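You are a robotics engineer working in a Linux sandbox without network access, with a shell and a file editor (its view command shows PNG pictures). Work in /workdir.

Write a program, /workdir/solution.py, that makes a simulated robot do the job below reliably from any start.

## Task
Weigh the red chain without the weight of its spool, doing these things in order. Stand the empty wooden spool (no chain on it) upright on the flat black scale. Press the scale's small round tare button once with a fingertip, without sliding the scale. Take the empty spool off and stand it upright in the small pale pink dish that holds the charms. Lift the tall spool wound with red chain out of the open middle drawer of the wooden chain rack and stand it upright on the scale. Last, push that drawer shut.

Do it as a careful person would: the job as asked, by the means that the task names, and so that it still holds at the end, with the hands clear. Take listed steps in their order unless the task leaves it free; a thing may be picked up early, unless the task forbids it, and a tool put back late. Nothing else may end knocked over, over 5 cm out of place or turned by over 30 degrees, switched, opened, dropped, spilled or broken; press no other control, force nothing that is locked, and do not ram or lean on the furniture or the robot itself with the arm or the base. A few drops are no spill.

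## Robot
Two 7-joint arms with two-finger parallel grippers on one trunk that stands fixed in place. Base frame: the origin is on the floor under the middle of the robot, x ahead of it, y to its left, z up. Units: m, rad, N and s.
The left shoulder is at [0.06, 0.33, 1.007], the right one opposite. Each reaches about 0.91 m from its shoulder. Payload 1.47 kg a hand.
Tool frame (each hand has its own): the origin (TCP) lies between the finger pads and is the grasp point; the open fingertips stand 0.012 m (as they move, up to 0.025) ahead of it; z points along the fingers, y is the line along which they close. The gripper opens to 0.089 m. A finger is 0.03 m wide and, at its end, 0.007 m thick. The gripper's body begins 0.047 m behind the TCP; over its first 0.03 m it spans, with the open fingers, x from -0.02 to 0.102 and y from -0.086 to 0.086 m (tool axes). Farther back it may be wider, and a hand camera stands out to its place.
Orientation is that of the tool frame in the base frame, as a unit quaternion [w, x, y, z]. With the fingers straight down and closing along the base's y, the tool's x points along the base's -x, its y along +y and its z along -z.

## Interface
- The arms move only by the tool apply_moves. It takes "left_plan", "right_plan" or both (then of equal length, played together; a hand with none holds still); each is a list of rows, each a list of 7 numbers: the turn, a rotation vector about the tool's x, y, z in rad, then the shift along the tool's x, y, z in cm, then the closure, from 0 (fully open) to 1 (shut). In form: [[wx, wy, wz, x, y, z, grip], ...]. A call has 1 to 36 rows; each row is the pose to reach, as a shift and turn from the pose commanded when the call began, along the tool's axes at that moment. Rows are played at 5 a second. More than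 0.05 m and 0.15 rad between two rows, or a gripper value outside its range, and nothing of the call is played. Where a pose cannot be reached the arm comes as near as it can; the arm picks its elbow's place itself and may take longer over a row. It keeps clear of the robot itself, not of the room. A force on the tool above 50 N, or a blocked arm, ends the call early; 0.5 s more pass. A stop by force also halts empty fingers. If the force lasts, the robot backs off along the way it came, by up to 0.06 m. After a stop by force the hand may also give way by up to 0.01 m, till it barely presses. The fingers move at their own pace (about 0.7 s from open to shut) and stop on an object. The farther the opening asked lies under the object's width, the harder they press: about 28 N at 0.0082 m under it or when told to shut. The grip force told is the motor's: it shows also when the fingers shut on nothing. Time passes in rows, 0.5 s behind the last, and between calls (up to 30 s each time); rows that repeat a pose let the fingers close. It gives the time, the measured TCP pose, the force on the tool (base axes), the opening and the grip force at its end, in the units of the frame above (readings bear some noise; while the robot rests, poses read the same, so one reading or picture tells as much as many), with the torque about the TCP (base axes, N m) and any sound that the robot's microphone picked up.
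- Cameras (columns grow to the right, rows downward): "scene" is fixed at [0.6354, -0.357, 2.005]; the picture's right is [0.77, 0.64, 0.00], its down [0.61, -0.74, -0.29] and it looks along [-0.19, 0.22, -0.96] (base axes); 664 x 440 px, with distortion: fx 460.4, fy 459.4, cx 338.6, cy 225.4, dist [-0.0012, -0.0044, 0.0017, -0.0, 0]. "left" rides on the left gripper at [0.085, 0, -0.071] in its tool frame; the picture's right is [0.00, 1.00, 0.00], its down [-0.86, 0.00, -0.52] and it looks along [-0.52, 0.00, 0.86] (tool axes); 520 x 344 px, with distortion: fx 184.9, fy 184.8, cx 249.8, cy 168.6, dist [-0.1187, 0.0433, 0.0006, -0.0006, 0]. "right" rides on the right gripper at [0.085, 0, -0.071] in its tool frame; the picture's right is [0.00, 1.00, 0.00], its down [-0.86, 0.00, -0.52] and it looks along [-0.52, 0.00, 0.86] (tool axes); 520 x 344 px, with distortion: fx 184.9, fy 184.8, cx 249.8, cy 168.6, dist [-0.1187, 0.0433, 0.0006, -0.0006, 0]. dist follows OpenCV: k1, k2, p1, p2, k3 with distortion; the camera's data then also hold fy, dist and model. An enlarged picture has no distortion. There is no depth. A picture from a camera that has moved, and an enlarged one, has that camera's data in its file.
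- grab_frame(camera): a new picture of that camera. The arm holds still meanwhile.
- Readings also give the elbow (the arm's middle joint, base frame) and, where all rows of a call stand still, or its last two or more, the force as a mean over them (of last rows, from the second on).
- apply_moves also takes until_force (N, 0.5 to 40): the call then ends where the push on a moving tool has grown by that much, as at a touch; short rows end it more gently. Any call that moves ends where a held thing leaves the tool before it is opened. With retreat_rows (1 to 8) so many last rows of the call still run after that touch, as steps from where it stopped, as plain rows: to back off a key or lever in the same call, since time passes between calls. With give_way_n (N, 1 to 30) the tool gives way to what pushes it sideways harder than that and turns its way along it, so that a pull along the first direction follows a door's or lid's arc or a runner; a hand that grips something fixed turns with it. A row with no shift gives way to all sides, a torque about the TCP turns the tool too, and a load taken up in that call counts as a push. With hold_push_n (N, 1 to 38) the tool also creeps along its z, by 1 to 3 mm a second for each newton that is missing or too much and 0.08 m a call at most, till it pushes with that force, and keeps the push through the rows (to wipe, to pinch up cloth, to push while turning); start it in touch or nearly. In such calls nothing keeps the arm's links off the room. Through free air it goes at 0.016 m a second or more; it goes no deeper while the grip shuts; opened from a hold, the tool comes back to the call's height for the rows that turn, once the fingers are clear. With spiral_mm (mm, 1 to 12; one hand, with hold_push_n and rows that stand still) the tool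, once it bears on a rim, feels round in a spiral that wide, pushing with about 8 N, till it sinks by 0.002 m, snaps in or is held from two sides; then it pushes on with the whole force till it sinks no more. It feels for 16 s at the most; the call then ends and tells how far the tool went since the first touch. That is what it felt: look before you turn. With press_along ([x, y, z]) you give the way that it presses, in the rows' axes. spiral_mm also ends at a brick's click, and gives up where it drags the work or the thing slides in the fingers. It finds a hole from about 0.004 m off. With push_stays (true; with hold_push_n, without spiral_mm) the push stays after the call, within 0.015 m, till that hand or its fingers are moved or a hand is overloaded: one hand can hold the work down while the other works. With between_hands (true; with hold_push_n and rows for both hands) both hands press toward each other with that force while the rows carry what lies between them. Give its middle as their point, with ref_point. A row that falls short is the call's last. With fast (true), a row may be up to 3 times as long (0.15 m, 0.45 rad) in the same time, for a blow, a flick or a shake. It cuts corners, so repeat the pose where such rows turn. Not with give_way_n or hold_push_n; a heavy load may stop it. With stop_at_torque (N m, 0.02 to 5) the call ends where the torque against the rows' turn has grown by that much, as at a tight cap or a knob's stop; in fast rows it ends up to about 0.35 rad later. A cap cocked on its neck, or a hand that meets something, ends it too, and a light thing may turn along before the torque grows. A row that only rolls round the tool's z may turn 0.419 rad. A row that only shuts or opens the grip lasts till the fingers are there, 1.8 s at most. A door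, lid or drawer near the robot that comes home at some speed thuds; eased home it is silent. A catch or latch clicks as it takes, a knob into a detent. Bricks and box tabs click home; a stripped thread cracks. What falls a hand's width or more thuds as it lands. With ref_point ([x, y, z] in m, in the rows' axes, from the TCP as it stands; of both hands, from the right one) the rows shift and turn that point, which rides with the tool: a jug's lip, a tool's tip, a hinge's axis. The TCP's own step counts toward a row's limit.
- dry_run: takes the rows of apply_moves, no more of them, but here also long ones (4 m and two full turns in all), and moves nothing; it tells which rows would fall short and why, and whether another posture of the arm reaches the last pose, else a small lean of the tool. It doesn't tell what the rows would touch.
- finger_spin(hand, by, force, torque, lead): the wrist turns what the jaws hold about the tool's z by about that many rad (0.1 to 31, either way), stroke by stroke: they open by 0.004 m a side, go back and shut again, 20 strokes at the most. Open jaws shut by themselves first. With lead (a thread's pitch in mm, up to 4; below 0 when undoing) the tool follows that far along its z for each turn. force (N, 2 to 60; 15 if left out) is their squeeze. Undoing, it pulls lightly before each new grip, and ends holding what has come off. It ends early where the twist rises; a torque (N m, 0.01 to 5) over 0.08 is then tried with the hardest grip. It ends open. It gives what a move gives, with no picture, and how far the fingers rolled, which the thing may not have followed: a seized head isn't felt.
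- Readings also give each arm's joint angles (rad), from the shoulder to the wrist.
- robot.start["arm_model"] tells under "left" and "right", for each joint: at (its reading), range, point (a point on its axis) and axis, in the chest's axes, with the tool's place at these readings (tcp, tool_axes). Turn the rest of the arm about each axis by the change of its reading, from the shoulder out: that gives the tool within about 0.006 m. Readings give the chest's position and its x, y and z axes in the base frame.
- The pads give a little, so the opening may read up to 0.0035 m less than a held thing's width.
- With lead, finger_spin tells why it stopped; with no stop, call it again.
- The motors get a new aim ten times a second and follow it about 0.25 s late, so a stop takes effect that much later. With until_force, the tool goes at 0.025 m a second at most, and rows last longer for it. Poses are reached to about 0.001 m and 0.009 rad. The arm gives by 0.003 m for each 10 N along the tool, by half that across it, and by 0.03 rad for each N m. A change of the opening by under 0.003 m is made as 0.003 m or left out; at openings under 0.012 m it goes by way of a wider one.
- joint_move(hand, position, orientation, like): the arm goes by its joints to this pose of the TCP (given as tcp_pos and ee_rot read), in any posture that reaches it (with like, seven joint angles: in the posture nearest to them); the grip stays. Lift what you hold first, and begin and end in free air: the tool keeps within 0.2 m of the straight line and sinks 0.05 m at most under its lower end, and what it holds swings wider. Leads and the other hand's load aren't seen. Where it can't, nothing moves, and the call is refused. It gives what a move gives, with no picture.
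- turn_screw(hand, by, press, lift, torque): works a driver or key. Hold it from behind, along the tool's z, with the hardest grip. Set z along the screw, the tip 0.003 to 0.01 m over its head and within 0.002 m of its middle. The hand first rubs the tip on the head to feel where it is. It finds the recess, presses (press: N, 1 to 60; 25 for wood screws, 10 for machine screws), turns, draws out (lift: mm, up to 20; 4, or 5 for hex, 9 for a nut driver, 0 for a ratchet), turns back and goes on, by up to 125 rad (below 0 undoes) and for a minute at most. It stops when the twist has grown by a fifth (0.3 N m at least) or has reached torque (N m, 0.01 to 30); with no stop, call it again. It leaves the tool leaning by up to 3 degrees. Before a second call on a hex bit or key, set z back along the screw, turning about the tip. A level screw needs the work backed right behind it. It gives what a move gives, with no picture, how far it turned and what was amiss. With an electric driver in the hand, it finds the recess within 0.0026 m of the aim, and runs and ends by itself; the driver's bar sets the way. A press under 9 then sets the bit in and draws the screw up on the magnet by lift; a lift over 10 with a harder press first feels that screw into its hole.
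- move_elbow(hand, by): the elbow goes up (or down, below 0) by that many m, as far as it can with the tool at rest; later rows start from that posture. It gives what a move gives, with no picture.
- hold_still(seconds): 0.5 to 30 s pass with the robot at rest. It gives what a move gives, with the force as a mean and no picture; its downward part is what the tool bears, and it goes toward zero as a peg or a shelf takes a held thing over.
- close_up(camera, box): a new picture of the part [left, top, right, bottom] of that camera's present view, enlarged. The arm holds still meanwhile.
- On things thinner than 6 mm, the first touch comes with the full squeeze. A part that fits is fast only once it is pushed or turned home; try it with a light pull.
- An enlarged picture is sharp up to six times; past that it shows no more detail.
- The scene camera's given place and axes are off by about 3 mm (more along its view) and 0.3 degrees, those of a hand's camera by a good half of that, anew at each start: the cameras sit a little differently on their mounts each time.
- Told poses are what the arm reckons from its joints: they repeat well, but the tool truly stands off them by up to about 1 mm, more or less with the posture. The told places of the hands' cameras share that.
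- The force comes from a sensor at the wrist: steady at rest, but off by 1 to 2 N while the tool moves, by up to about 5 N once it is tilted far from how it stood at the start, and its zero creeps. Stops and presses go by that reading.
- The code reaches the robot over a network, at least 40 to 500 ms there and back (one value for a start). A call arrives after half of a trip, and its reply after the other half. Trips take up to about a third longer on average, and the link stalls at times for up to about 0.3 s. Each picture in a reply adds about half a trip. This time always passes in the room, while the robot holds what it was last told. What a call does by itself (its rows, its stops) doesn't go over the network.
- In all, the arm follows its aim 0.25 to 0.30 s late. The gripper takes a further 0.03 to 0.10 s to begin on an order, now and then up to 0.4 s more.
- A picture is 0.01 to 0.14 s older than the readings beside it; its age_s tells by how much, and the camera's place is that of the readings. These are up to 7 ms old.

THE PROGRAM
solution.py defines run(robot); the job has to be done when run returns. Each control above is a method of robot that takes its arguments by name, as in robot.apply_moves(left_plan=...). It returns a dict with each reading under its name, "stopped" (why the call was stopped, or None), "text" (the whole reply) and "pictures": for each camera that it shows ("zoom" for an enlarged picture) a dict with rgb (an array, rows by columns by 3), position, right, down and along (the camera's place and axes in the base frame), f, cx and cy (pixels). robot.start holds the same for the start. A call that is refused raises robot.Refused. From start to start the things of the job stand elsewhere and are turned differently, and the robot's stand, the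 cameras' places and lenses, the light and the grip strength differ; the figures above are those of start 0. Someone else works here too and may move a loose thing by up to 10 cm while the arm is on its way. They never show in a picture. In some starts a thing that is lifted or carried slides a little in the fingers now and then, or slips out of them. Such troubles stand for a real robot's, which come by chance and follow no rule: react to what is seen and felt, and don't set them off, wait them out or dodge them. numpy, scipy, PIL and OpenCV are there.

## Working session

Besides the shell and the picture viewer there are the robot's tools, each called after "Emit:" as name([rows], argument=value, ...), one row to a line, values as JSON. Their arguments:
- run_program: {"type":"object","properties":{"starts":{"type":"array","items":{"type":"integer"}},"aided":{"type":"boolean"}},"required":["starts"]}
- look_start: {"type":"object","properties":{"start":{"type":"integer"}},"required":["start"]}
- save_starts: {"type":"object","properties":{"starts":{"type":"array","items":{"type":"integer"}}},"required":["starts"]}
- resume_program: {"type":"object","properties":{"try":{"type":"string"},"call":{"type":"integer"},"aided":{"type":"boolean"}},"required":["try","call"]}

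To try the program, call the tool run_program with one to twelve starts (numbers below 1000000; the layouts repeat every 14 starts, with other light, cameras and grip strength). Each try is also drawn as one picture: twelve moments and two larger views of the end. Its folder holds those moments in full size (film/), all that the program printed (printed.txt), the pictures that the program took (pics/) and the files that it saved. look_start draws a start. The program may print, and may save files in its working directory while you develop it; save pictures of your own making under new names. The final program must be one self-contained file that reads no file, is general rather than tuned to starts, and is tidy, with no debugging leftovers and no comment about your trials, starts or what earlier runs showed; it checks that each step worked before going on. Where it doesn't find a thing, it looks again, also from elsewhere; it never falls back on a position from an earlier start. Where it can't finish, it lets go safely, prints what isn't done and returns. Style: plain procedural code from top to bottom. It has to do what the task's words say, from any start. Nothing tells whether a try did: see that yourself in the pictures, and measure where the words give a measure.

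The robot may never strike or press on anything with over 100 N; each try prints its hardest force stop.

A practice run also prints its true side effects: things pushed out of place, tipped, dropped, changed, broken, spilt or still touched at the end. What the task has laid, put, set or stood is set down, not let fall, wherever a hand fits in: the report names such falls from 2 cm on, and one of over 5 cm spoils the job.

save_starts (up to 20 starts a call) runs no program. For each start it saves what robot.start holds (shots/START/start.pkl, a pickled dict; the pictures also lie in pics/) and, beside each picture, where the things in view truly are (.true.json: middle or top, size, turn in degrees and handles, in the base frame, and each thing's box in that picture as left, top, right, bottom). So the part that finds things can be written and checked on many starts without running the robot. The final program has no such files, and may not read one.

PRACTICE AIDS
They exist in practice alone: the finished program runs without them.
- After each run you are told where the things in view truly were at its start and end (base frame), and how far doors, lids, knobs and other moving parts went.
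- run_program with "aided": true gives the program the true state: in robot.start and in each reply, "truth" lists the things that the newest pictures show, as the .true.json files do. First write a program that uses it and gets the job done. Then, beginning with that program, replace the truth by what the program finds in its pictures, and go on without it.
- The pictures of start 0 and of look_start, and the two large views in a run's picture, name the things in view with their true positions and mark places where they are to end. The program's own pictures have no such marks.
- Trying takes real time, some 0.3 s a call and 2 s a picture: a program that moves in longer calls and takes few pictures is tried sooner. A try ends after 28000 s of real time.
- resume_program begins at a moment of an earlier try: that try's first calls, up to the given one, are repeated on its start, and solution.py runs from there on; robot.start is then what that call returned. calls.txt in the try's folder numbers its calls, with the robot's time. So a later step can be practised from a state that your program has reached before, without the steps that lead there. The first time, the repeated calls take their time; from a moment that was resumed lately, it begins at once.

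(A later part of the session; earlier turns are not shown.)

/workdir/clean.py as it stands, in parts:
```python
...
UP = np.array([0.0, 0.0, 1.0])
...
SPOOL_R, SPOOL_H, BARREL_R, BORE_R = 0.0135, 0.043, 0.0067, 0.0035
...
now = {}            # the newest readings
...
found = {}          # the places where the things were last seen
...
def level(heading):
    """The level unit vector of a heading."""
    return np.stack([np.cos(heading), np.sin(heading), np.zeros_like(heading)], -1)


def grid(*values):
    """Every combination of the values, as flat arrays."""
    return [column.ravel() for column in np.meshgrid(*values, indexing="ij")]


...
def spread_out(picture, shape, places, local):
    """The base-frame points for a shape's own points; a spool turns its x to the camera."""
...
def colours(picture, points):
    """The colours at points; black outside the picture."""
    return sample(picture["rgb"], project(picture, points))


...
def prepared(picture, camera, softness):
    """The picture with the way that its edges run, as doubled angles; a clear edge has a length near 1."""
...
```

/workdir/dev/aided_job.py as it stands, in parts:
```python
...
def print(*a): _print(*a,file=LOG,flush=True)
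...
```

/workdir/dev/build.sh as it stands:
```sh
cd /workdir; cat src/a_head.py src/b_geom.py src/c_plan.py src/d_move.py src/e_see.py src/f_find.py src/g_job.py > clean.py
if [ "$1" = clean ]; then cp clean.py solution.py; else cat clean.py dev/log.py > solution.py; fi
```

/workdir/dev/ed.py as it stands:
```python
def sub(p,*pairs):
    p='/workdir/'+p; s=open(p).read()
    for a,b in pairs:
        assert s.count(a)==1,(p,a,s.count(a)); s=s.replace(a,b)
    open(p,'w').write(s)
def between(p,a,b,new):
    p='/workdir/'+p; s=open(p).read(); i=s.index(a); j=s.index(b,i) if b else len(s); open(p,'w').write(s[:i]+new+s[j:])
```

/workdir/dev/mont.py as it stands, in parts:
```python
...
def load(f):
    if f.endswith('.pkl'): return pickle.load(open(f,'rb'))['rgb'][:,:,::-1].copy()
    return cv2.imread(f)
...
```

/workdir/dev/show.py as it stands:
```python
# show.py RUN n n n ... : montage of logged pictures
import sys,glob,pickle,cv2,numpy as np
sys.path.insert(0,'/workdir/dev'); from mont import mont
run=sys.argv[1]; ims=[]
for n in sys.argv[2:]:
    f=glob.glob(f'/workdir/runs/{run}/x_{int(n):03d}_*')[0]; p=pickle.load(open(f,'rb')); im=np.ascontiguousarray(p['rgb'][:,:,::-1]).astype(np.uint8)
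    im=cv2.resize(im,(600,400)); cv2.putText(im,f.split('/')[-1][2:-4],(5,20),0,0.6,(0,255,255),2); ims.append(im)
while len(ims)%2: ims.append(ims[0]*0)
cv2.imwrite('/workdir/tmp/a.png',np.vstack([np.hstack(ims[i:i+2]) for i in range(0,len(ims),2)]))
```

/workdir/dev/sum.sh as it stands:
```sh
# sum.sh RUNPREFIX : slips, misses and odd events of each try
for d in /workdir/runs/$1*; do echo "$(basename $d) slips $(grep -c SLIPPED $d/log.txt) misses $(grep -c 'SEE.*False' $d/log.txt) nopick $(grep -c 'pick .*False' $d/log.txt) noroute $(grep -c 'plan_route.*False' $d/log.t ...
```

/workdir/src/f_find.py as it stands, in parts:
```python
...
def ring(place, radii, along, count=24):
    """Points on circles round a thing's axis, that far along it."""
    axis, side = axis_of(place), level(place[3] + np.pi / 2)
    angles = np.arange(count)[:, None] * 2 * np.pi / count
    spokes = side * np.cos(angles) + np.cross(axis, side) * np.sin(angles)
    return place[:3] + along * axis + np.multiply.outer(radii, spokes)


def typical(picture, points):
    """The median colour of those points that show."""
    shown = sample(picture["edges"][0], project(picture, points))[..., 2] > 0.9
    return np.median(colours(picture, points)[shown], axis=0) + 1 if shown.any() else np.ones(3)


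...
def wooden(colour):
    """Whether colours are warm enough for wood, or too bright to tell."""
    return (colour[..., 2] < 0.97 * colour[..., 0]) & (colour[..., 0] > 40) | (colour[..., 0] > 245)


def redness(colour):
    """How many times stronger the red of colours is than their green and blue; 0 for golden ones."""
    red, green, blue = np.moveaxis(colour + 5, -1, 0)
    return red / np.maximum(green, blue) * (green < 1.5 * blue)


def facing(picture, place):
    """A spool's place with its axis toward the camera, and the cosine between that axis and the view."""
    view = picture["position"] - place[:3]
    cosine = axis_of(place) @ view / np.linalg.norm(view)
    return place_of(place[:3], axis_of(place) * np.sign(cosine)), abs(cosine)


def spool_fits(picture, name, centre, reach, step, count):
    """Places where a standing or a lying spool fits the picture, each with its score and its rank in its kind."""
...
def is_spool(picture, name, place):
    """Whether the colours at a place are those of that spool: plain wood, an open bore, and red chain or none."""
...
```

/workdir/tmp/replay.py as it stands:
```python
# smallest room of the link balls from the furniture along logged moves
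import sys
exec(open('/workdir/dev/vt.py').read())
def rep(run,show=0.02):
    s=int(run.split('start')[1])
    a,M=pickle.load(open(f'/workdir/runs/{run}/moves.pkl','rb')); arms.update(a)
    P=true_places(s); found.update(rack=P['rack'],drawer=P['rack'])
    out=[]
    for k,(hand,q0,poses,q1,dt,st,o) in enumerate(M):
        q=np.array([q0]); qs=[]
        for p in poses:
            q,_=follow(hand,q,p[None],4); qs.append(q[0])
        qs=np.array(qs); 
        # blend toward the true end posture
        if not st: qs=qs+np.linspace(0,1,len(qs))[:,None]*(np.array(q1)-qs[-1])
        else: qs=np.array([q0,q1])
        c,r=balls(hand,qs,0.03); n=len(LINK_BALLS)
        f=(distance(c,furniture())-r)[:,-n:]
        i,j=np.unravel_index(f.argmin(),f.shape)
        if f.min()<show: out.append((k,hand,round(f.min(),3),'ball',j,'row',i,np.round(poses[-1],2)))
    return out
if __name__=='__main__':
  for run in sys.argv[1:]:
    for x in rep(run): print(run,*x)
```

Emit:
run_program(starts=[252,253,254,255,256,257,258,259,260,261,262,263])

```text
start 252: the program ran to its end; ended at 239 s after 121 calls; force stops 0; side effects: none; picture: runs/041_start252/film.png
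truly, at the start (base frame, m): empty spool middle [0.477, -0.414, 0.962], turned -57.0 degrees; bench scale pan top [0.685, -0.162, 0.958], turned 91.0 degrees; bench scale tare button middle [0.788, -0.106, 0.959], slid to -0.0 (shut 0.0, open 0.002); charm dish top [0.701, -0.33, 0.944], turned 63.0 degrees; red enamel chain spool middle [0.596, 0.152, 1.109], turned -90.0 degrees; middle chain drawer middle [0.571, 0.209, 1.106], slid to 0.125 (shut 0.0, open 0.125); bench scale middle [0.703, -0.162, 0.949], turned 91.0 degrees; green bead chain middle [0.529, 0.105, 1.123]; blue enamel chain middle [0.529, 0.125, 1.124]; red enamel chain middle [0.53, 0.145, 1.125]; rainbow enamel chain middle [0.53, 0.165, 1.127]; green enamel chain middle [0.53, 0.204, 1.126]; gold figaro chain middle [0.53, 0.223, 1.125]; gold rolo chain middle [0.529, 0.243, 1.124]; gold wheat chain middle [0.53, 0.265, 1.127]; gold ring chain middle [0.53, 0.303, 1.125]
truly, at the end (base frame, m): empty spool middle [0.703, -0.328, 0.968], turned -3.0 degrees; bench scale pan top [0.685, -0.162, 0.958], turned 91.0 degrees; bench scale tare button middle [0.788, -0.106, 0.959], slid to -0.0 (shut 0.0, open 0.002); charm dish top [0.701, -0.33, 0.944], turned 63.0 degrees; red enamel chain spool middle [0.686, -0.163, 0.987], turned -137.0 degrees; middle chain drawer middle [0.696, 0.209, 1.106], slid to 0.0 (shut 0.0, open 0.125); bench scale middle [0.703, -0.162, 0.949], turned 91.0 degrees; posy of silk roses middle [0.613, 0.551, 1.121], turned -90.0 degrees; gold ring chain middle [0.655, 0.303, 1.125]; gold wheat chain middle [0.655, 0.265, 1.127]
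truly, parts that move: bench scale tare button slides from 0 (shut) to 2 (open) mm: -0 at the start, -0 to -0 on the way, -0 at the end; middle chain drawer slides from 0 (shut) to 125 (open) mm: 125 at the start, -0 to 125 on the way, 0 at the end
Done.

start 253: the program ran to its end; ended at 283 s after 119 calls; force stops 0; side effects: none; picture: runs/041_start253/film.png
truly, at the start (base frame, m): empty spool middle [0.486, -0.643, 0.962], turned -53.0 degrees; bench scale pan top [0.774, -0.361, 0.958], turned -29.0 degrees; bench scale tare button middle [0.772, -0.479, 0.959], slid to -0.0 (shut 0.0, open 0.002); charm dish top [0.61, -0.653, 0.944], turned -94.0 degrees; red enamel chain spool middle [0.646, 0.052, 1.109], turned -90.0 degrees; middle chain drawer middle [0.621, 0.109, 1.106], slid to 0.125 (shut 0.0, open 0.125); bench scale middle [0.765, -0.377, 0.949], turned -29.0 degrees; double gold curb chain middle [0.58, 0.264, 1.128]; gold ring chain middle [0.58, 0.203, 1.125]; gold wheat chain middle [0.58, 0.165, 1.127]; gold rolo chain middle [0.579, 0.143, 1.124]; gold figaro chain middle [0.58, 0.123, 1.125]; gold bar chain spool middle [0.644, 0.26, 1.102], turned -90.0 degrees; green enamel chain middle [0.58, 0.104, 1.126]; posy of silk roses middle [0.663, 0.451, 1.121], turned -90.0 degrees; gold ring chain spool middle [0.65, 0.223, 1.102], turned -90.0 degrees
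truly, at the end (base frame, m): empty spool middle [0.61, -0.654, 0.968], turned -82.0 degrees; bench scale pan top [0.774, -0.361, 0.958], turned -29.0 degrees; bench scale tare button middle [0.772, -0.479, 0.959], slid to -0.0 (shut 0.0, open 0.002); charm dish top [0.61, -0.653, 0.944], turned -94.0 degrees; red enamel chain spool middle [0.774, -0.362, 0.987], turned -95.0 degrees; middle chain drawer middle [0.746, 0.109, 1.106], slid to 0.0 (shut 0.0, open 0.125); bench scale middle [0.765, -0.377, 0.949], turned -29.0 degrees
truly, parts that move: bench scale tare button slides from 0 (shut) to 2 (open) mm: -0 at the start, -0 to -0 on the way, -0 at the end; middle chain drawer slides from 0 (shut) to 125 (open) mm: 125 at the start, -0 to 125 on the way, 0 at the end; bottom chain drawer slides from 0 (shut) to 125 (open) mm: 0 at the start, 0 to 0 on the way, 0 at the end
Done.

start 254: the program ran to its end; ended at 205 s after 100 calls; force stops 0; side effects: none; picture: runs/041_start254/film.png
truly, at the start (base frame, m): empty spool middle [0.59, -0.421, 0.962], turned -18.0 degrees; bench scale pan top [0.715, -0.158, 0.958], turned 10.0 degrees; bench scale tare button middle [0.787, -0.251, 0.959], slid to -0.0 (shut 0.0, open 0.002); charm dish top [0.732, -0.433, 0.944], turned -27.0 degrees; red enamel chain spool middle [0.696, 0.102, 1.109], turned -90.0 degrees; middle chain drawer middle [0.671, 0.159, 1.106], slid to 0.125 (shut 0.0, open 0.125); bench scale middle [0.718, -0.176, 0.949], turned 10.0 degrees; green bead chain middle [0.629, 0.055, 1.123]; blue enamel chain middle [0.629, 0.075, 1.124]; red enamel chain middle [0.63, 0.095, 1.125]; rainbow enamel chain middle [0.63, 0.115, 1.127]; green enamel chain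 middle [0.63, 0.154, 1.126]; gold figaro chain middle [0.63, 0.173, 1.125]; gold wheat chain middle [0.63, 0.215, 1.127]; gold ring chain middle [0.63, 0.253, 1.125]; green enamel chain spool middle [0.696, 0.171, 1.102], turned -90.0 degrees
truly, at the end (base frame, m): empty spool middle [0.733, -0.433, 0.968], turned 51.0 degrees; bench scale pan top [0.715, -0.158, 0.958], turned 10.0 degrees; bench scale tare button middle [0.787, -0.251, 0.959], slid to -0.0 (shut 0.0, open 0.002); charm dish top [0.732, -0.433, 0.944], turned -27.0 degrees; red enamel chain spool middle [0.689, -0.161, 0.987], turned -129.0 degrees; middle chain drawer middle [0.796, 0.159, 1.106], slid to -0.0 (shut 0.0, open 0.125); bench scale middle [0.718, -0.176, 0.949], turned 10.0 degrees
truly, parts that move: bench scale tare button slides from 0 (shut) to 2 (open) mm: -0 at the start, -0 to -0 on the way, -0 at the end; middle chain drawer slides from 0 (shut) to 125 (open) mm: 125 at the start, -0 to 125 on the way, -0 at the end
Done.

start 255: the program ran to its end; ended at 258 s after 142 calls; force stops 0; side effects: none; picture: runs/041_start255/film.png
truly, at the start (base frame, m): empty spool middle [0.497, -0.336, 0.962], turned -172.0 degrees; bench scale pan top [0.594, 0.042, 0.958], turned 81.0 degrees; bench scale tare button middle [0.706, 0.079, 0.959], slid to -0.0 (shut 0.0, open 0.002); charm dish top [0.857, -0.156, 0.944], turned 33.0 degrees; red enamel chain spool middle [0.596, 0.352, 1.109], turned -90.0 degrees; middle chain drawer middle [0.571, 0.409, 1.106], slid to 0.125 (shut 0.0, open 0.125); bench scale middle [0.612, 0.039, 0.949], turned 81.0 degrees; green bead chain middle [0.529, 0.305, 1.123]; blue enamel chain middle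 [0.529, 0.325, 1.124]; red enamel chain middle [0.53, 0.345, 1.125]; rainbow enamel chain middle [0.53, 0.365, 1.127]; green enamel chain middle [0.53, 0.404, 1.126]; gold figaro chain middle [0.53, 0.423, 1.125]; gold rolo chain middle [0.53, 0.443, 1.124]; gold wheat chain middle [0.53, 0.465, 1.127]; pink bead chain spool middle [0.63, 0.297, 1.102], turned -90.0 degrees
truly, at the end (base frame, m): empty spool middle [0.855, -0.152, 0.968], turned -176.0 degrees; bench scale pan top [0.594, 0.042, 0.958], turned 81.0 degrees; bench scale tare button middle [0.706, 0.079, 0.959], slid to -0.0 (shut 0.0, open 0.002); charm dish top [0.857, -0.156, 0.944], turned 33.0 degrees; red enamel chain spool middle [0.594, 0.044, 0.987], turned -99.0 degrees; middle chain drawer middle [0.696, 0.409, 1.106], slid to -0.0 (shut 0.0, open 0.125); bench scale middle [0.612, 0.039, 0.949], turned 81.0 degrees; silver oval chain middle [0.633, 0.382, 0.997]
truly, parts that move: bench scale tare button slides from 0 (shut) to 2 (open) mm: -0 at the start, -0 to -0 on the way, -0 at the end; middle chain drawer slides from 0 (shut) to 125 (open) mm: 125 at the start, -0 to 125 on the way, -0 at the end; bottom chain drawer slides from 0 (shut) to 125 (open) mm: 0 at the start, 0 to 0 on the way, 0 at the end
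Done.

start 256: the program ran to its end; ended at 187 s after 100 calls; force stops 0; side effects: none; picture: runs/041_start256/film.png
truly, at the start (base frame, m): empty spool middle [0.712, -0.081, 0.962], turned -15.0 degrees; bench scale pan top [0.6, 0.327, 0.958], turned -132.0 degrees; bench scale tare button middle [0.486, 0.355, 0.959], slid to -0.0 (shut 0.0, open 0.002); charm dish top [0.637, 0.053, 0.944], turned 133.0 degrees; red enamel chain spool middle [0.385, 0.529, 1.109], turned -45.0 degrees; middle chain drawer middle [0.327, 0.552, 1.106], slid to 0.125 (shut 0.0, open 0.125); bench scale middle [0.587, 0.339, 0.949], turned -132.0 degrees; blue enamel chain middle [0.356, 0.463, 1.124]; red enamel chain middle [0.343, 0.477, 1.125]; rainbow enamel chain middle [0.329, 0.491, 1.127]; gold paperclip chain middle [0.315, 0.506, 1.127]; green enamel chain middle [0.301, 0.519, 1.126]; gold figaro chain middle [0.288, 0.532, 1.125]; gold rolo chain middle [0.273, 0.546, 1.124]; gold wheat chain middle [0.258, 0.562, 1.127]; gold cable chain middle [0.245, 0.575, 1.126]
truly, at the end (base frame, m): empty spool middle [0.638, 0.051, 0.968], turned 61.0 degrees; bench scale pan top [0.6, 0.327, 0.958], turned -132.0 degrees; bench scale tare button middle [0.486, 0.355, 0.959], slid to -0.0 (shut 0.0, open 0.002); charm dish top [0.637, 0.053, 0.944], turned 133.0 degrees; red enamel chain spool middle [0.601, 0.328, 0.987], turned -50.0 degrees; middle chain drawer middle [0.415, 0.64, 1.106], slid to -0.0 (shut 0.0, open 0.125); bench scale middle [0.587, 0.339, 0.949], turned -132.0 degrees; gold heart chain middle [0.412, 0.633, 1.244]; gold disc chain middle [0.426, 0.62, 1.248]; long oval chain middle [0.439, 0.606, 1.245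]; gold twist chain middle [0.398, 0.647, 1.246]; chunky paperclip chain middle [0.455, 0.591, 1.248]; double paperclip chain middle [0.384, 0.662, 1.246]; double gold cable chain middle [0.368, 0.674, 1.232]; rose gold oval chain middle [0.482, 0.564, 1.249]; top chain drawer middle [0.44, 0.665, 1.23], slid to 0.0 (shut 0.0, open 0.125)
truly, parts that move: bench scale tare button slides from 0 (shut) to 2 (open) mm: -0 at the start, -0 to -0 on the way, -0 at the end; middle chain drawer slides from 0 (shut) to 125 (open) mm: 125 at the start, -0 to 125 on the way, -0 at the end; bottom chain drawer slides from 0 (shut) to 125 (open) mm: 0 at the start, 0 to 0 on the way, 0 at the end; top chain drawer slides from 0 (shut) to 125 (open) mm: 0 at the start, 0 to 0 on the way, 0 at the end
Done.

start 257: the program ran to its end; ended at 288 s after 115 calls; force stops 0; side effects: none; picture: runs/041_start257/film.png
truly, at the start (base frame, m): empty spool middle [0.499, -0.332, 0.962], turned 133.0 degrees; bench scale pan top [0.765, -0.054, 0.958], turned -36.0 degrees; bench scale tare button middle [0.747, -0.17, 0.959], slid to -0.0 (shut 0.0, open 0.002); charm dish top [0.804, -0.286, 0.944], turned -26.0 degrees; red enamel chain spool middle [0.596, 0.252, 1.109], turned -90.0 degrees; middle chain drawer middle [0.571, 0.309, 1.106], slid to 0.125 (shut 0.0, open 0.125); bench scale middle [0.754, -0.068, 0.949], turned -36.0 degrees; green bead chain middle [0.529, 0.205, 1.123]; blue enamel chain middle [0.529, 0.225, 1.124]; red enamel chain middle [0.53, 0.245, 1.125]; rainbow enamel chain middle [0.53, 0.265, 1.127]; green enamel chain middle [0.53, 0.304, 1.126]; gold figaro chain middle [0.53, 0.323, 1.125]; gold rolo chain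 middle [0.529, 0.343, 1.124]; pink bead chain spool middle [0.63, 0.197, 1.102], turned -90.0 degrees; gold wheat chain middle [0.53, 0.365, 1.127]
truly, at the end (base frame, m): empty spool middle [0.807, -0.287, 0.968], turned -169.0 degrees; bench scale pan top [0.765, -0.054, 0.958], turned -36.0 degrees; bench scale tare button middle [0.747, -0.17, 0.959], slid to -0.0 (shut 0.0, open 0.002); charm dish top [0.804, -0.286, 0.944], turned -26.0 degrees; red enamel chain spool middle [0.764, -0.054, 0.987], turned -64.0 degrees; middle chain drawer middle [0.696, 0.309, 1.106], slid to 0.0 (shut 0.0, open 0.125); bench scale middle [0.754, -0.068, 0.949], turned -36.0 degrees; posy of silk roses middle [0.613, 0.651, 1.121], turned -90.0 degrees; white glass pot middle [0.597, 0.65, 1.072], turned -90.0 degrees; gold rope chain middle [0.689, 0.467, 1.246]; two-tone chain middle [0.69, 0.426, 1.248]; gold oval chain middle [0.688, 0.406, 1.239]; double gold cable chain middle [0.687, 0.366, 1.232]; double paperclip chain middle [0.689, 0.347, 1.246]; gold twist chain middle [0.689, 0.327, 1.246]; gold heart chain middle [0.689, 0.306, 1.244]
truly, parts that move: bench scale tare button slides from 0 (shut) to 2 (open) mm: -0 at the start, -0 to -0 on the way, -0 at the end; middle chain drawer slides from 0 (shut) to 125 (open) mm: 125 at the start, -0 to 125 on the way, 0 at the end; bottom chain drawer slides from 0 (shut) to 125 (open) mm: 0 at the start, 0 to 0 on the way, 0 at the end
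Done.

start 258: the program ran to its end; ended at 190 s after 102 calls; force stops 0; side effects: none; picture: runs/041_start258/film.png
truly, at the start (base frame, m): empty spool middle [0.488, -0.265, 0.962], turned -140.0 degrees; bench scale pan top [0.782, 0.121, 0.958], turned -61.0 degrees; bench scale tare button middle [0.718, 0.022, 0.959], slid to -0.0 (shut 0.0, open 0.002); charm dish top [0.834, -0.125, 0.944], turned 99.0 degrees; red enamel chain spool middle [0.646, 0.402, 1.109], turned -90.0 degrees; middle chain drawer middle [0.621, 0.459, 1.106], slid to 0.125 (shut 0.0, open 0.125); bench scale middle [0.766, 0.112, 0.949], turned -61.0 degrees; green bead chain middle [0.579, 0.355, 1.123]; blue enamel chain middle [0.579, 0.375, 1.124]; red enamel chain middle [0.58, 0.395, 1.125]; rainbow enamel chain middle [0.58, 0.415, 1.127]; green enamel chain middle [0.58, 0.454, 1.126]; gold figaro chain middle [0.58, 0.473, 1.125]; gold rolo chain middle [0.58, 0.493, 1.124]; gold wheat chain middle [0.58, 0.515, 1.127]; pink bead chain spool middle [0.68, 0.347, 1.102], turned -90.0 degrees
truly, at the end (base frame, m): empty spool middle [0.837, -0.121, 0.968], turned -61.0 degrees; bench scale pan top [0.782, 0.121, 0.958], turned -61.0 degrees; bench scale tare button middle [0.718, 0.022, 0.959], slid to -0.0 (shut 0.0, open 0.002); charm dish top [0.834, -0.125, 0.944], turned 99.0 degrees; red enamel chain spool middle [0.783, 0.12, 0.987], turned -87.0 degrees; middle chain drawer middle [0.746, 0.459, 1.106], slid to -0.0 (shut 0.0, open 0.125); bench scale middle [0.766, 0.112, 0.949], turned -61.0 degrees
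truly, parts that move: bench scale tare button slides from 0 (shut) to 2 (open) mm: -0 at the start, -0 to -0 on the way, -0 at the end; middle chain drawer slides from 0 (shut) to 125 (open) mm: 125 at the start, -0 to 125 on the way, -0 at the end; bottom chain drawer slides from 0 (shut) to 125 (open) mm: 0 at the start, 0 to 0 on the way, 0 at the end
Done.

start 259: the program ran to its end; ended at 242 s after 107 calls; force stops 0; side effects: none; picture: runs/041_start259/film.png
truly, at the start (base frame, m): empty spool middle [0.481, -0.198, 0.962], turned -154.0 degrees; bench scale pan top [0.783, 0.088, 0.958], turned -81.0 degrees; bench scale tare button middle [0.689, 0.017, 0.959], slid to -0.0 (shut 0.0, open 0.002); charm dish top [0.67, -0.17, 0.944], turned -115.0 degrees; red enamel chain spool middle [0.596, 0.352, 1.109], turned -90.0 degrees; middle chain drawer middle [0.571, 0.409, 1.106], slid to 0.125 (shut 0.0, open 0.125); bench scale middle [0.765, 0.085, 0.949], turned -81.0 degrees; green bead chain middle [0.529, 0.305, 1.123]; blue enamel chain middle [0.529, 0.325, 1.124]; red enamel chain middle [0.53, 0.345, 1.125]; rainbow enamel chain middle [0.53, 0.365, 1.127]; green enamel chain middle [0.53, 0.404, 1.126]; gold figaro chain middle [0.53, 0.423, 1.125]; gold rolo chain middle [0.53, 0.443, 1.124]; gold wheat chain middle [0.53, 0.465, 1.127]; pink bead chain spool middle [0.63, 0.297, 1.102], turned -90.0 degrees
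truly, at the end (base frame, m): empty spool middle [0.673, -0.167, 0.968], turned -95.0 degrees; bench scale pan top [0.783, 0.088, 0.958], turned -81.0 degrees; bench scale tare button middle [0.689, 0.017, 0.959], slid to -0.0 (shut 0.0, open 0.002); charm dish top [0.67, -0.17, 0.944], turned -115.0 degrees; red enamel chain spool middle [0.757, 0.09, 0.987], turned -69.0 degrees; middle chain drawer middle [0.696, 0.409, 1.106], slid to 0.0 (shut 0.0, open 0.125); bench scale middle [0.765, 0.085, 0.949], turned -81.0 degrees; gold ring chain middle [0.655, 0.503, 1.125]; gold wheat chain middle [0.655, 0.465, 1.127]; gold rolo chain middle [0.655, 0.443, 1.124]; gold figaro chain middle [0.655, 0.423, 1.125]; double gold curb chain middle [0.655, 0.564, 1.128]; green enamel chain middle [0.655, 0.404, 1.126]; double gold cable chain middle [0.687, 0.466, 1.232]; gold oval chain middle [0.688, 0.506, 1.239]; white marquise chain middle [0.689, 0.486, 1.245]
truly, parts that move: bench scale tare button slides from 0 (shut) to 2 (open) mm: -0 at the start, -0 to -0 on the way, -0 at the end; middle chain drawer slides from 0 (shut) to 125 (open) mm: 125 at the start, -0 to 125 on the way, 0 at the end
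Done.

start 260: the program ran to its end; ended at 184 s after 96 calls; force stops 0; side effects: none; picture: runs/041_start260/film.png
truly, at the start (base frame, m): empty spool middle [0.754, 0.056, 0.962], turned -143.0 degrees; bench scale pan top [0.599, 0.388, 0.958], turned 49.0 degrees; bench scale tare button middle [0.714, 0.361, 0.959], slid to -0.0 (shut 0.0, open 0.002); charm dish top [0.862, 0.339, 0.944], turned 51.0 degrees; red enamel chain spool middle [0.42, 0.565, 1.109], turned -45.0 degrees; middle chain drawer middle [0.362, 0.587, 1.106], slid to 0.125 (shut 0.0, open 0.125); bench scale middle [0.613, 0.376, 0.949], turned 49.0 degrees; blue enamel chain middle [0.392, 0.498, 1.124]; red enamel chain middle [0.378, 0.512, 1.125]; green bead chain middle [0.405, 0.484, 1.123]; pink bead chain middle [0.42, 0.471, 1.124]; rainbow enamel chain middle [0.364, 0.527, 1.127]; turquoise bead chain middle [0.433, 0.458, 1.125]; gold paperclip chain middle [0.35, 0.541, 1.127]; garnet bead chain middle [0.447, 0.443, 1.124]; green enamel chain middle [0.337, 0.554, 1.126]
truly, at the end (base frame, m): empty spool middle [0.862, 0.342, 0.968], turned -58.0 degrees; bench scale pan top [0.599, 0.388, 0.958], turned 49.0 degrees; bench scale tare button middle [0.714, 0.361, 0.959], slid to -0.0 (shut 0.0, open 0.002); charm dish top [0.862, 0.339, 0.944], turned 51.0 degrees; red enamel chain spool middle [0.599, 0.388, 0.987], turned -24.0 degrees; middle chain drawer middle [0.45, 0.675, 1.106], slid to 0.0 (shut 0.0, open 0.125); bench scale middle [0.613, 0.376, 0.949], turned 49.0 degrees; gold figaro chain middle [0.411, 0.656, 1.125]; gold heart chain middle [0.447, 0.668, 1.244]; gold disc chain middle [0.461, 0.656, 1.248];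 long oval chain middle [0.474, 0.642, 1.245]; gold twist chain middle [0.433, 0.683, 1.246]; chunky paperclip chain middle [0.49, 0.627, 1.248]; double paperclip chain middle [0.419, 0.697, 1.246]; gold wheat chain middle [0.382, 0.686, 1.127]; double gold cable chain middle [0.403, 0.71, 1.232]
truly, parts that move: bench scale tare button slides from 0 (shut) to 2 (open) mm: -0 at the start, -0 to -0 on the way, -0 at the end; middle chain drawer slides from 0 (shut) to 125 (open) mm: 125 at the start, -0 to 125 on the way, 0 at the end
Done.

start 261: the program ran to its end; ended at 197 s after 101 calls; force stops 0; side effects: none; picture: runs/041_start261/film.png
truly, at the start (base frame, m): empty spool middle [0.654, -0.044, 0.962], turned 90.0 degrees; bench scale pan top [0.684, 0.313, 0.958], turned 19.0 degrees; bench scale tare button middle [0.77, 0.233, 0.959], slid to -0.0 (shut 0.0, open 0.002); charm dish top [0.814, -0.073, 0.944], turned 16.0 degrees; red enamel chain spool middle [0.385, 0.458, 1.109], turned -45.0 degrees; middle chain drawer middle [0.326, 0.481, 1.106], slid to 0.125 (shut 0.0, open 0.125); bench scale middle [0.69, 0.296, 0.949], turned 19.0 degrees; pink bead chain middle [0.384, 0.365, 1.124]; green bead chain middle [0.37, 0.378, 1.123]; turquoise bead chain middle [0.398, 0.352, 1.125]; blue enamel chain middle [0.356, 0.392, 1.124]; red enamel chain middle [0.343, 0.406, 1.125]; garnet bead chain middle [0.412, 0.337, 1.124]; rainbow enamel chain middle [0.329, 0.421, 1.127]; gold paperclip chain middle [0.314, 0.435, 1.127]; green enamel chain middle [0.301, 0.448, 1.126]
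truly, at the end (base frame, m): empty spool middle [0.818, -0.074, 0.968], turned 70.0 degrees; bench scale pan top [0.684, 0.313, 0.958], turned 19.0 degrees; bench scale tare button middle [0.77, 0.233, 0.959], slid to -0.0 (shut 0.0, open 0.002); charm dish top [0.814, -0.073, 0.944], turned 16.0 degrees; red enamel chain spool middle [0.684, 0.313, 0.987], turned -31.0 degrees; middle chain drawer middle [0.415, 0.569, 1.106], slid to -0.0 (shut 0.0, open 0.125); bench scale middle [0.69, 0.296, 0.949], turned 19.0 degrees; double paperclip chain middle [0.383, 0.591, 1.246]; double gold cable chain middle [0.368, 0.603, 1.232]; gold twist chain middle [0.398, 0.577, 1.246]; long oval chain middle [0.439, 0.536, 1.245]; two-tone chain middle [0.328, 0.648, 1.248]; chunky paperclip chain middle [0.455, 0.521, 1.248]; gold rope chain middle [0.298, 0.676, 1.246]; top chain drawer middle [0.44, 0.594, 1.23], slid to 0.0 (shut 0.0, open 0.125); gold twist chain spool middle [0.416, 0.65, 1.226], turned -45.0 degrees
truly, parts that move: bench scale tare button slides from 0 (shut) to 2 (open) mm: -0 at the start, -0 to -0 on the way, -0 at the end; middle chain drawer slides from 0 (shut) to 125 (open) mm: 125 at the start, -0 to 125 on the way, -0 at the end; welder power key slides from 0 (shut) to 2 (open) mm: -0 at the start, -0 to -0 on the way, -0 at the end; top chain drawer slides from 0 (shut) to 125 (open) mm: 0 at the start, 0 to 0 on the way, 0 at the end
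Done.

start 262: the program ran to its end; ended at 191 s after 102 calls; force stops 0; side effects: none; picture: runs/041_start262/film.png
truly, at the start (base frame, m): empty spool middle [0.791, 0.048, 0.962], turned -65.0 degrees; bench scale pan top [0.667, 0.33, 0.958], turned -126.0 degrees; bench scale tare button middle [0.551, 0.346, 0.959], slid to -0.0 (shut 0.0, open 0.002); charm dish top [0.714, -0.031, 0.944], turned 75.0 degrees; red enamel chain spool middle [0.42, 0.494, 1.109], turned -45.0 degrees; middle chain drawer middle [0.362, 0.516, 1.106], slid to 0.125 (shut 0.0, open 0.125); bench scale middle [0.653, 0.34, 0.949], turned -126.0 degrees; rainbow enamel chain middle [0.364, 0.456, 1.127]; green bead chain middle [0.406, 0.413, 1.123]; gold paperclip chain middle [0.35, 0.471, 1.127]; green enamel chain middle [0.337, 0.483, 1.126]; gold figaro chain middle [0.323, 0.497, 1.125]; gold rolo chain middle [0.309, 0.511, 1.124]; gold wheat chain middle [0.294, 0.527, 1.127]; gold cable chain middle [0.28, 0.54, 1.126]; gold ring chain middle [0.266, 0.554, 1.125]
truly, at the end (base frame, m): empty spool middle [0.718, -0.032, 0.968], turned -16.0 degrees; bench scale pan top [0.667, 0.33, 0.958], turned -126.0 degrees; bench scale tare button middle [0.551, 0.346, 0.959], slid to -0.0 (shut 0.0, open 0.002); charm dish top [0.714, -0.031, 0.944], turned 75.0 degrees; red enamel chain spool middle [0.668, 0.33, 0.987], turned -30.0 degrees; middle chain drawer middle [0.45, 0.605, 1.106], slid to -0.0 (shut 0.0, open 0.125); bench scale middle [0.653, 0.34, 0.949], turned -126.0 degrees; double gold cable chain middle [0.404, 0.639, 1.232]; double paperclip chain middle [0.419, 0.626, 1.246]; gold twist chain middle [0.433, 0.612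, 1.246]; gold heart chain middle [0.447, 0.597, 1.244]; white marquise chain middle [0.391, 0.654, 1.245]; gold rolo chain middle [0.397, 0.599, 1.124]; gold wheat chain middle [0.382, 0.615, 1.127]; gold figaro chain middle [0.411, 0.585, 1.125]; gold disc chain middle [0.461, 0.585, 1.248]
truly, parts that move: bench scale tare button slides from 0 (shut) to 2 (open) mm: -0 at the start, -0 to -0 on the way, -0 at the end; middle chain drawer slides from 0 (shut) to 125 (open) mm: 125 at the start, -0 to 125 on the way, -0 at the end; bottom chain drawer slides from 0 (shut) to 125 (open) mm: 0 at the start, 0 to 0 on the way, 0 at the end
Done.

start 263: the program ran to its end; ended at 247 s after 105 calls; force stops 0; side effects: none; picture: runs/041_start263/film.png
truly, at the start (base frame, m): empty spool middle [0.44, -0.47, 0.962], turned 60.0 degrees; bench scale pan top [0.604, -0.192, 0.958], turned 87.0 degrees; bench scale tare button middle [0.71, -0.142, 0.959], slid to -0.0 (shut 0.0, open 0.002); charm dish top [0.734, -0.43, 0.944], turned 159.0 degrees; red enamel chain spool middle [0.546, 0.102, 1.109], turned -90.0 degrees; middle chain drawer middle [0.521, 0.159, 1.106], slid to 0.125 (shut 0.0, open 0.125); bench scale middle [0.622, -0.193, 0.949], turned 87.0 degrees; blue enamel chain middle [0.479, 0.075, 1.124]; green bead chain middle [0.479, 0.055, 1.123]; red enamel chain middle [0.48, 0.095, 1.125]; rainbow enamel chain middle [0.48, 0.115, 1.127]; green enamel chain middle [0.48, 0.154, 1.126]; gold figaro chain middle [0.48, 0.173, 1.125]; gold wheat chain middle [0.48, 0.215, 1.127]; green enamel chain spool middle [0.546, 0.171, 1.102], turned -90.0 degrees; pink bead chain spool middle [0.58, 0.047, 1.102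], turned -90.0 degrees
truly, at the end (base frame, m): empty spool middle [0.736, -0.426, 0.968], turned 152.0 degrees; bench scale pan top [0.604, -0.192, 0.958], turned 87.0 degrees; bench scale tare button middle [0.71, -0.142, 0.959], slid to -0.0 (shut 0.0, open 0.002); charm dish top [0.734, -0.43, 0.944], turned 159.0 degrees; red enamel chain spool middle [0.605, -0.191, 0.987], turned -76.0 degrees; middle chain drawer middle [0.646, 0.159, 1.106], slid to -0.0 (shut 0.0, open 0.125); bench scale middle [0.622, -0.193, 0.949], turned 87.0 degrees; posy of silk roses middle [0.563, 0.501, 1.121], turned -90.0 degrees; white glass pot middle [0.547, 0.5, 1.072], turned -90.0 degrees; double gold curb chain middle [0.605, 0.314, 1.128]; gold rope chain middle [0.639, 0.317, 1.246]; small gold paperclip chain middle [0.64, 0.297, 1.248]; gold ring chain middle [0.605, 0.253, 1.125]; two-tone chain middle [0.64, 0.276, 1.248]; bunch of artificial tulips middle [0.675, 0.476, 1.208], turned -90.0 degrees; gold oval chain middle [0.638, 0.256, 1.239]
truly, parts that move: bench scale tare button slides from 0 (shut) to 2 (open) mm: -0 at the start, -0 to -0 on the way, -0 at the end; middle chain drawer slides from 0 (shut) to 125 (open) mm: 125 at the start, -0 to 125 on the way, -0 at the end
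Done.
```

```bash
cd /workdir/tmp; export OMP_NUM_THREADS=1; python3 replay.py $(cd ../runs; ls -d 041_*); cd ..; sh dev/sum.sh 041 | cut -c1-200 | head -70; cat tmp/mixA.txt | cut -c1-170 | grep -v Done; wc -l tmp/mixA.txt
```

```text
041_start254 36 left 0.017 ball 12 row 4 [ 0.68 -0.16  1.04 -0.66  0.52]
041_start254 37 left 0.007 ball 12 row 5 [ 0.68 -0.16  1.02 -0.66  0.52]
041_start254 38 left 0.003 ball 12 row 1 [ 0.68 -0.16  1.   -0.66  0.52]
041_start254 39 left 0.005 ball 12 row 0 [ 0.66 -0.14  1.07 -0.66  0.52]
041_start252 slips 0 misses 0 nopick 0 noroute 0 clicks 2 thud 0 moved 0  Done.
041_start253 slips 0 misses 0 nopick 0 noroute 0 clicks 2 thud 0 moved 0  Done.
041_start254 slips 0 misses 0 nopick 0 noroute 0 clicks 2 thud 0 moved 0  Done.
041_start255 slips 1 misses 2 nopick 0 noroute 0 clicks 2 thud 0 moved 2 0.27 0.81  Done.
041_start256 slips 0 misses 0 nopick 0 noroute 0 clicks 2 thud 0 moved 0  Done.
041_start257 slips 0 misses 0 nopick 0 noroute 0 clicks 2 thud 0 moved 0  Done.
041_start258 slips 0 misses 0 nopick 0 noroute 0 clicks 2 thud 0 moved 0  Done.
041_start259 slips 0 misses 2 nopick 0 noroute 0 clicks 2 thud 0 moved 0  Done.
041_start260 slips 0 misses 0 nopick 0 noroute 0 clicks 2 thud 0 moved 0  Done.
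041_start261 slips 0 misses 0 nopick 0 noroute 0 clicks 2 thud 0 moved 0  Done.
041_start262 slips 0 misses 0 nopick 0 noroute 0 clicks 2 thud 0 moved 0  Done.
041_start263 slips 0 misses 0 nopick 0 noroute 0 clicks 2 thud 0 moved 0  Done.
lim [0.784 0.816 0.77  0.762]
k 28 j 12 [0.49 0.3  0.79] [0.72 0.66 0.78 0.66] 9 None Stopped: no hand can bring the empty spool to the scale. Not done: sta | rows 67 edge 1.000 cpu 8
32 tmp/mixA.txt
```

```bash
cd /workdir; grep -vE "   fit|plan_route" runs/041_start255/log.txt | cut -c1-160 | sed -n '/SLIPPED/,$p' | head -42; echo; grep -B3 -A12 "False" runs/041_start259/log.txt | grep -v "   fit" | cut -c1-160 | head -40
```

```text
 30   52.8 SLIPPED [ 0.61  -0.284  1.028  0.096  0.344] stopped in row 9 (right hand): the held thing left the tool; the commanded pose is now the measured one
 39   55.4 SEE scene empty False pics 16-23 [ 0.61  -0.285  0.961  0.     0.   ] shift 0 unsure 
 40   61.9    move r 14 [ 0.28  -0.483  1.248 -0.612  0.174] miss 1.8 F [-0.2  0.1  0.3] w 0.0   
 43   61.9 SEE scene empty True pics 24-26 [ 0.586 -0.36   0.955  1.422  1.575] shift 79 unsure 
 43   61.9 plan_grip ['empty', 'scale'] ('right', array([ 0.59 , -0.335,  0.973,  1.422, -0.524]), 0.039, np.float64(1.61)) 2.4s
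 45   70.2    move r 11 [ 0.437 -0.43   1.119  0.594 -0.149] miss 1.4 F [-0.9  0.2  0.7] w 0.0388   
 46   72.9    move r 10 [ 0.586 -0.364  1.032  1.423 -0.524] miss 1.9 F [-0.8  0.  -0.4] w 0.0388   
 49   72.9 likeness [] 0.26755887 0.0s
 49   72.9 SEE right empty True pics 27-29 [ 0.585 -0.367  0.951 -1.726  1.582] shift 8  
 49   72.9 plan_grip ['empty', 'scale'] ('right', array([ 0.581, -0.393,  0.968, -1.726, -0.524]), 0.039, np.float64(1.82)) 3.8s
 50   79.2    move r 15 [ 0.455 -0.33   1.085 -0.26  -0.381] miss 1.4 F [-0.5  0.2 -0.2] w 0.0388   
 51   82.9    move r 14 [ 0.585 -0.363  1.028 -1.726 -0.524] miss 1.1 F [0.8 0.2 0.3] w 0.0388   
 54   82.9 likeness [] 0.8069418 0.0s
 54   82.9 SEE right empty True pics 30-32 [ 0.588 -0.362  0.952 -1.731  1.576] shift 6  
 54   82.9 plan_grip ['empty', 'scale'] ('right', array([ 0.584, -0.387,  0.97 , -1.731, -0.524]), 0.039, np.float64(1.54)) 1.2s
 55   86.7    move r 4 [ 0.589 -0.358  1.03  -1.731 -0.522] miss 0.9 F [0.7 0.1 0.5] w 0.0388   
 57   86.7 SEE right empty True pics 33-34 [ 0.588 -0.363  0.952 -1.729  1.573] shift 0  
 57   86.7 plan_grip ['empty', 'scale'] ('right', array([ 0.584, -0.388,  0.97 , -1.729, -0.524]), 0.039, np.float64(1.53)) 1.4s
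 58   91.2    move r 7 [ 0.584 -0.388  0.992 -1.725 -0.522] miss 1.2 F [0.9 0.2 0.2] w 0.0388   
 59   93.7    move r 9 [ 0.585 -0.388  0.97  -1.732 -0.524] miss 0.9 F [0.8 0.3 0.2] w 0.0388   
 61   97.6    move r 8 [ 0.584 -0.388  1.017 -1.732 -0.524] miss 1.2 F [0.6 0.3 0.1] w 0.0267   
 61   97.6 pick ['empty', 'scale'] True 76.7s
 61   97.6 plan_rest ['scale'] ('right', array([ 0.577,  0.049,  1.005, -0.083,  1.047]), True, np.float64(1.25)) 0.1s
 62  102.9    move r 15 [ 0.62  -0.125  1.034 -1.036  0.036] miss 2.6 F [0.2 0.  0.2] w 0.0267   
 63  106.6    move r 15 [ 0.532  0.053  1.035 -0.081  1.039] miss 2.9 F [ 1.4  0.1 -0.1] w 0.0267   
 64  106.6 SEE right scale True pics 35-35 [0.614 0.042 0.958 1.412 0.   ] shift 3  
 64  106.6 plan_rest ['scale'] ('right', array([ 0.579,  0.047,  1.005, -0.088,  1.047]), True, np.float64(1.25)) 0.4s
 65  108.8    move r 5 [ 0.58   0.046  1.033 -0.09   1.051] miss 1.8 F [ 1.6  0.1 -0.1] w 0.0267   
 66  110.8    move r 6 [ 0.579  0.047  1.017 -0.09   1.046] miss 0.8 F [1.5 0.5 0.2] w 0.0267   
 67  115.2    move r 24 [ 0.579  0.047  1.002 -0.091  1.048] miss 8.2 F [2.  0.5 0.8] w 0.0267 stopped in row 19 (right hand): the forc  
 69  119.2    move r 9 [ 0.549  0.048  1.065 -0.082  1.048] miss 2.0 F [ 1.5  0.5 -0.1] w 0.0388   
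 70  119.2 SEE right scale True pics 36-36 [0.615 0.042 0.958 1.418 0.   ] shift 1  
 72  119.2 SEE right empty True pics 37-38 [0.595 0.046 0.979 0.    0.   ] shift 1  
 72  119.2 plan_press [] ('right', array([0.71 , 0.085, 0.988, 0.568, 0.524]), np.float64(1.86)) 0.1s
 74  125.3    move r 11 [0.684 0.068 1.048 0.565 0.525] miss 1.2 F [1.  0.1 0.2] w 0.0888   
 75  125.3 SEE right scale True pics 39-39 [0.61  0.042 0.958 1.41  0.   ] shift 5  
 75  125.3 plan_press [] ('right', array([0.705, 0.085, 0.988, 0.571, 0.524]), np.float64(1.67)) 0.2s
 76  125.3 SEE right scale True pics 40-40 [0.61  0.042 0.958 1.413 0.   ] shift 0  
 76  125.3 plan_press [] ('right', array([0.705, 0.085, 0.988, 0.571, 0.524]), np.float64(1.67)) 0.1s
 78  125.3 shows_zero ['right'] False 2.1s
 80  131.3    move r 10 [0.705 0.085 0.996 0.573 0.519] miss 1.5 F [ 1.  -0.1  0.5] w 0.0   
 81  136.0    move r 18 [0.705 0.085 0.998 0.573 0.523] miss 4.0 F [ 1.  -0.2  0.3] w 0.0  CLICK 

 35   72.7 SEE right scale True pics 15-15 [0.769 0.089 0.958 4.876 0.   ] shift 1  
 35   72.7 plan_press [] ('right', array([0.697, 0.021, 0.988, 0.504, 0.436]), np.float64(1.29)) 0.3s
 37   72.7 shows_zero ['right'] False 2.5s
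 39   79.3    move r 10 [0.697 0.021 0.996 0.5   0.436] miss 1.1 F [ 0.6  0.  -0.3] w 0.0   
 40   83.9    move r 18 [0.697 0.021 1.008 0.509 0.433] miss 9.4 F [ 0.5  0.2 -0.3] w 0.0  CLICK 
 41   86.2    move r 7 [0.67  0.007 1.048 0.502 0.438] miss 1.3 F [ 0.6  0.3 -0.3] w 0.0   
 42   88.2 plan_grip ['empty', 'dish'] ('right', array([0.789, 0.093, 1.   , 0.003, 0.873]), 0.048, np.float64(1.78)) 0.2s
 43   90.3 plan_route ['right'] True 1.0s
 44   93.3    move r 7 [0.759 0.093 1.061 0.002 0.875] miss 1.4 F [0.8 0.2 0. ] w 0.0479   
 46   93.3 SEE right empty True pics 18-19 [0.788 0.092 0.979 0.    0.   ] shift 1  
 46   93.3 plan_grip ['empty', 'dish'] ('right', array([0.788, 0.092, 1.   , 0.002, 0.873]), 0.048, np.float64(1.62)) 0.3s
 47   97.8    move r 7 [0.788 0.092 1.023 0.001 0.871] miss 1.1 F [ 0.8  0.  -0.2] w 0.0479   
 48  100.5    move r 9 [0.789 0.092 1.    0.001 0.869] miss 1.5 F [ 1.  -0.1 -0.1] w 0.0479   
--
 99  222.9 SEE scene scale True pics 39-39 [0.766 0.086 0.958 4.873 0.   ] shift 2  
101  222.9 SEE scene red False pics 40-41 [0.757 0.09  0.979 0.    0.   ] shift 0  
103  222.9 SEE scene red False pics 42-43 [0.757 0.09  0.979 0.    0.   ] shift 0  
104  229.3 plan_route ['right'] True 0.7s
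105  235.0    move r 21 [0.681 0.043 1.111 0.536 0.53 ] miss 5.0 F [ 1.1  0.3 -0.3] w 0.0888   
107  235.0 SEE right red True pics 44-45 [0.761 0.093 0.979 0.    0.   ] shift 6  
107  235.0 plan_route ['right'] True 0.7s
108  241.8    move r 21 [ 0.284 -0.487  1.248 -0.606  0.171] miss 4.7 F [0.6 0.  0.2] w 0.0888   
108  241.8 END {'rack': array([0.597, 0.205, 0.94 , 0.002, 0.   ]), 'drawer': array([0.722, 0.205, 0.94 , 0.002, 0.   ]), 'scale': array([0.766, 0.086, 0.958, 4
```

```bash
cd /workdir; grep -A12 "pics 39-39" runs/041_start259/log.txt | cut -c1-120; python3 dev/show.py 041_start259 41 45; cd tmp; cat > t1.py <<'EOF'
exec(open('/workdir/dev/vt.py').read())
for f,n,c in (('041_start259/x_041_scene_z.pkl','red',(0.757,0.09,0.96)),):
    p=pickle.load(open('/workdir/runs/'+f,'rb')); s=p['state']; now.update(s); found.update(s['found']); pic=prepared(p,'scene',1.5)
    for place,fit,_ in spool_fits(pic,n,np.array(c),0.025,0.0015,2):
        inner, rim = (typical(pic, ring(place, [radius], SPOOL_H / 2)) for radius in (0.005, 0.0115))
        wood = typical(pic, ring(place, [0.006, 0.008, 0.0105], SPOOL_H / 2))
        bore = colours(pic, ring(place, [0.0015, 0.0026], SPOOL_H / 2)).sum(-1)
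        angle, along = grid(np.linspace(-0.7, 0.7, 7), np.linspace(-0.013, 0.013, 14))
        barrel = colours(pic, spread_out(pic, "profile", place, 0.008 * level(angle) + np.outer(along, UP)))
        print(place,round(fit,2),is_spool(pic,n,place),inner[2]/inner[0]/(rim[2]/rim[0]),np.percentile(bore,[10,25])/wood.sum(),wood,np.mean(redness(barrel)>2),facing(pic,place)[1])
EOF
python3 t1.py
```

```text
 99  222.9 SEE scene scale True pics 39-39 [0.766 0.086 0.958 4.873 0.   ] shift 2  
101  222.9       fit scene 41 face 0.48 0.24
101  222.9       fit scene 41 profile 0.25 0.23
101  222.9 SEE scene red False pics 40-41 [0.757 0.09  0.979 0.    0.   ] shift 0  
103  222.9       fit scene 43 face 0.48 0.21
103  222.9       fit scene 43 profile 0.28 0.19
103  222.9 SEE scene red False pics 42-43 [0.757 0.09  0.979 0.    0.   ] shift 0  
104  229.3 plan_route ['right'] True 0.7s
105  235.0    move r 21 [0.681 0.043 1.111 0.536 0.53 ] miss 5.0 F [ 1.1  0.3 -0.3] w 0.0888   
107  235.0       fit right 45 face 0.75 0.26
107  235.0       fit right 45 profile 0.24 0.23
107  235.0 SEE right red True pics 44-45 [0.761 0.093 0.979 0.    0.   ] shift 6  
107  235.0 plan_route ['right'] True 0.7s
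[0.76  0.092 0.98  0.    0.   ] 0.81 False 1.0009398 [0.223 0.332] [241.86  250.751 247.245] 0.09183673469387756 0.9675578807825546
[0.756 0.083 0.979 0.    0.   ] 0.48 False 1.0428989 [0.998 1.004] [241.672 249.45  239.37 ] 0.0 0.9697923185069974
[0.758 0.082 0.973 3.001 1.481] 0.25 False 1.0077941 [0.969 0.977] [56.147 58.814 59.833] 0.04081632653061224 0.15812361973254482
[ 0.751  0.091  0.971 -1.103  1.484] 0.24 False 1.0142856 [0.942 0.963] [50.359 53.319 54.766] 0.02040816326530612 0.24158452562057894
```

View /workdir/tmp/a.png

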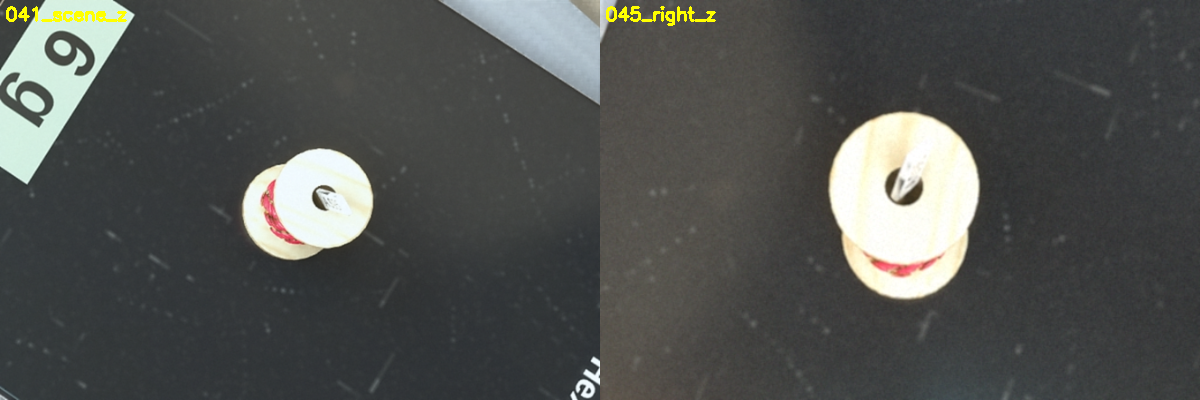

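```bash
cd /workdir; PYTHONPATH=dev python3 - <<'EOF'
from ed import *
sub('src/f_find.py',('(colour[..., 0] > 40) | (colour[..., 0] > 245)','(colour[..., 0] > 40) | (colour.max(-1) > 245)'))
EOF
sh dev/build.sh; cd tmp; python3 t1.py | cut -c1-80; ls ../dev; cat mixA.txt | cut -c1-170 | grep -v Done; wc -l mixA.txt
```

```text
[0.76  0.092 0.981 0.    0.   ] 0.82 True 1.0009146 [0.222 0.332] [241.879 250.7
[0.756 0.083 0.979 0.    0.   ] 0.48 False 1.0428989 [0.998 1.004] [241.672 249.
[0.758 0.082 0.973 3.001 1.481] 0.25 False 1.0077941 [0.969 0.977] [56.147 58.81
[ 0.751  0.091  0.971 -1.103  1.484] 0.24 False 1.0142856 [0.942 0.963] [50.359 
aided_job.py
base.py
build.sh
build_aided.sh
drop.py
e1.py
e2.py
e3.py
ed.py
fake.py
geo.py
harness.sh
kin.py
log.py
look_fallen.py
mix.py
mixdbg.py
mont.py
resume.py
show.py
sum.sh
vt.py
lim [0.784 0.816 0.77  0.762]
k 28 j 12 [0.49 0.3  0.79] [0.72 0.66 0.78 0.66] 9 None Stopped: no hand can bring the empty spool to the scale. Not done: sta | rows 67 edge 1.000 cpu 8
34 mixA.txt
```

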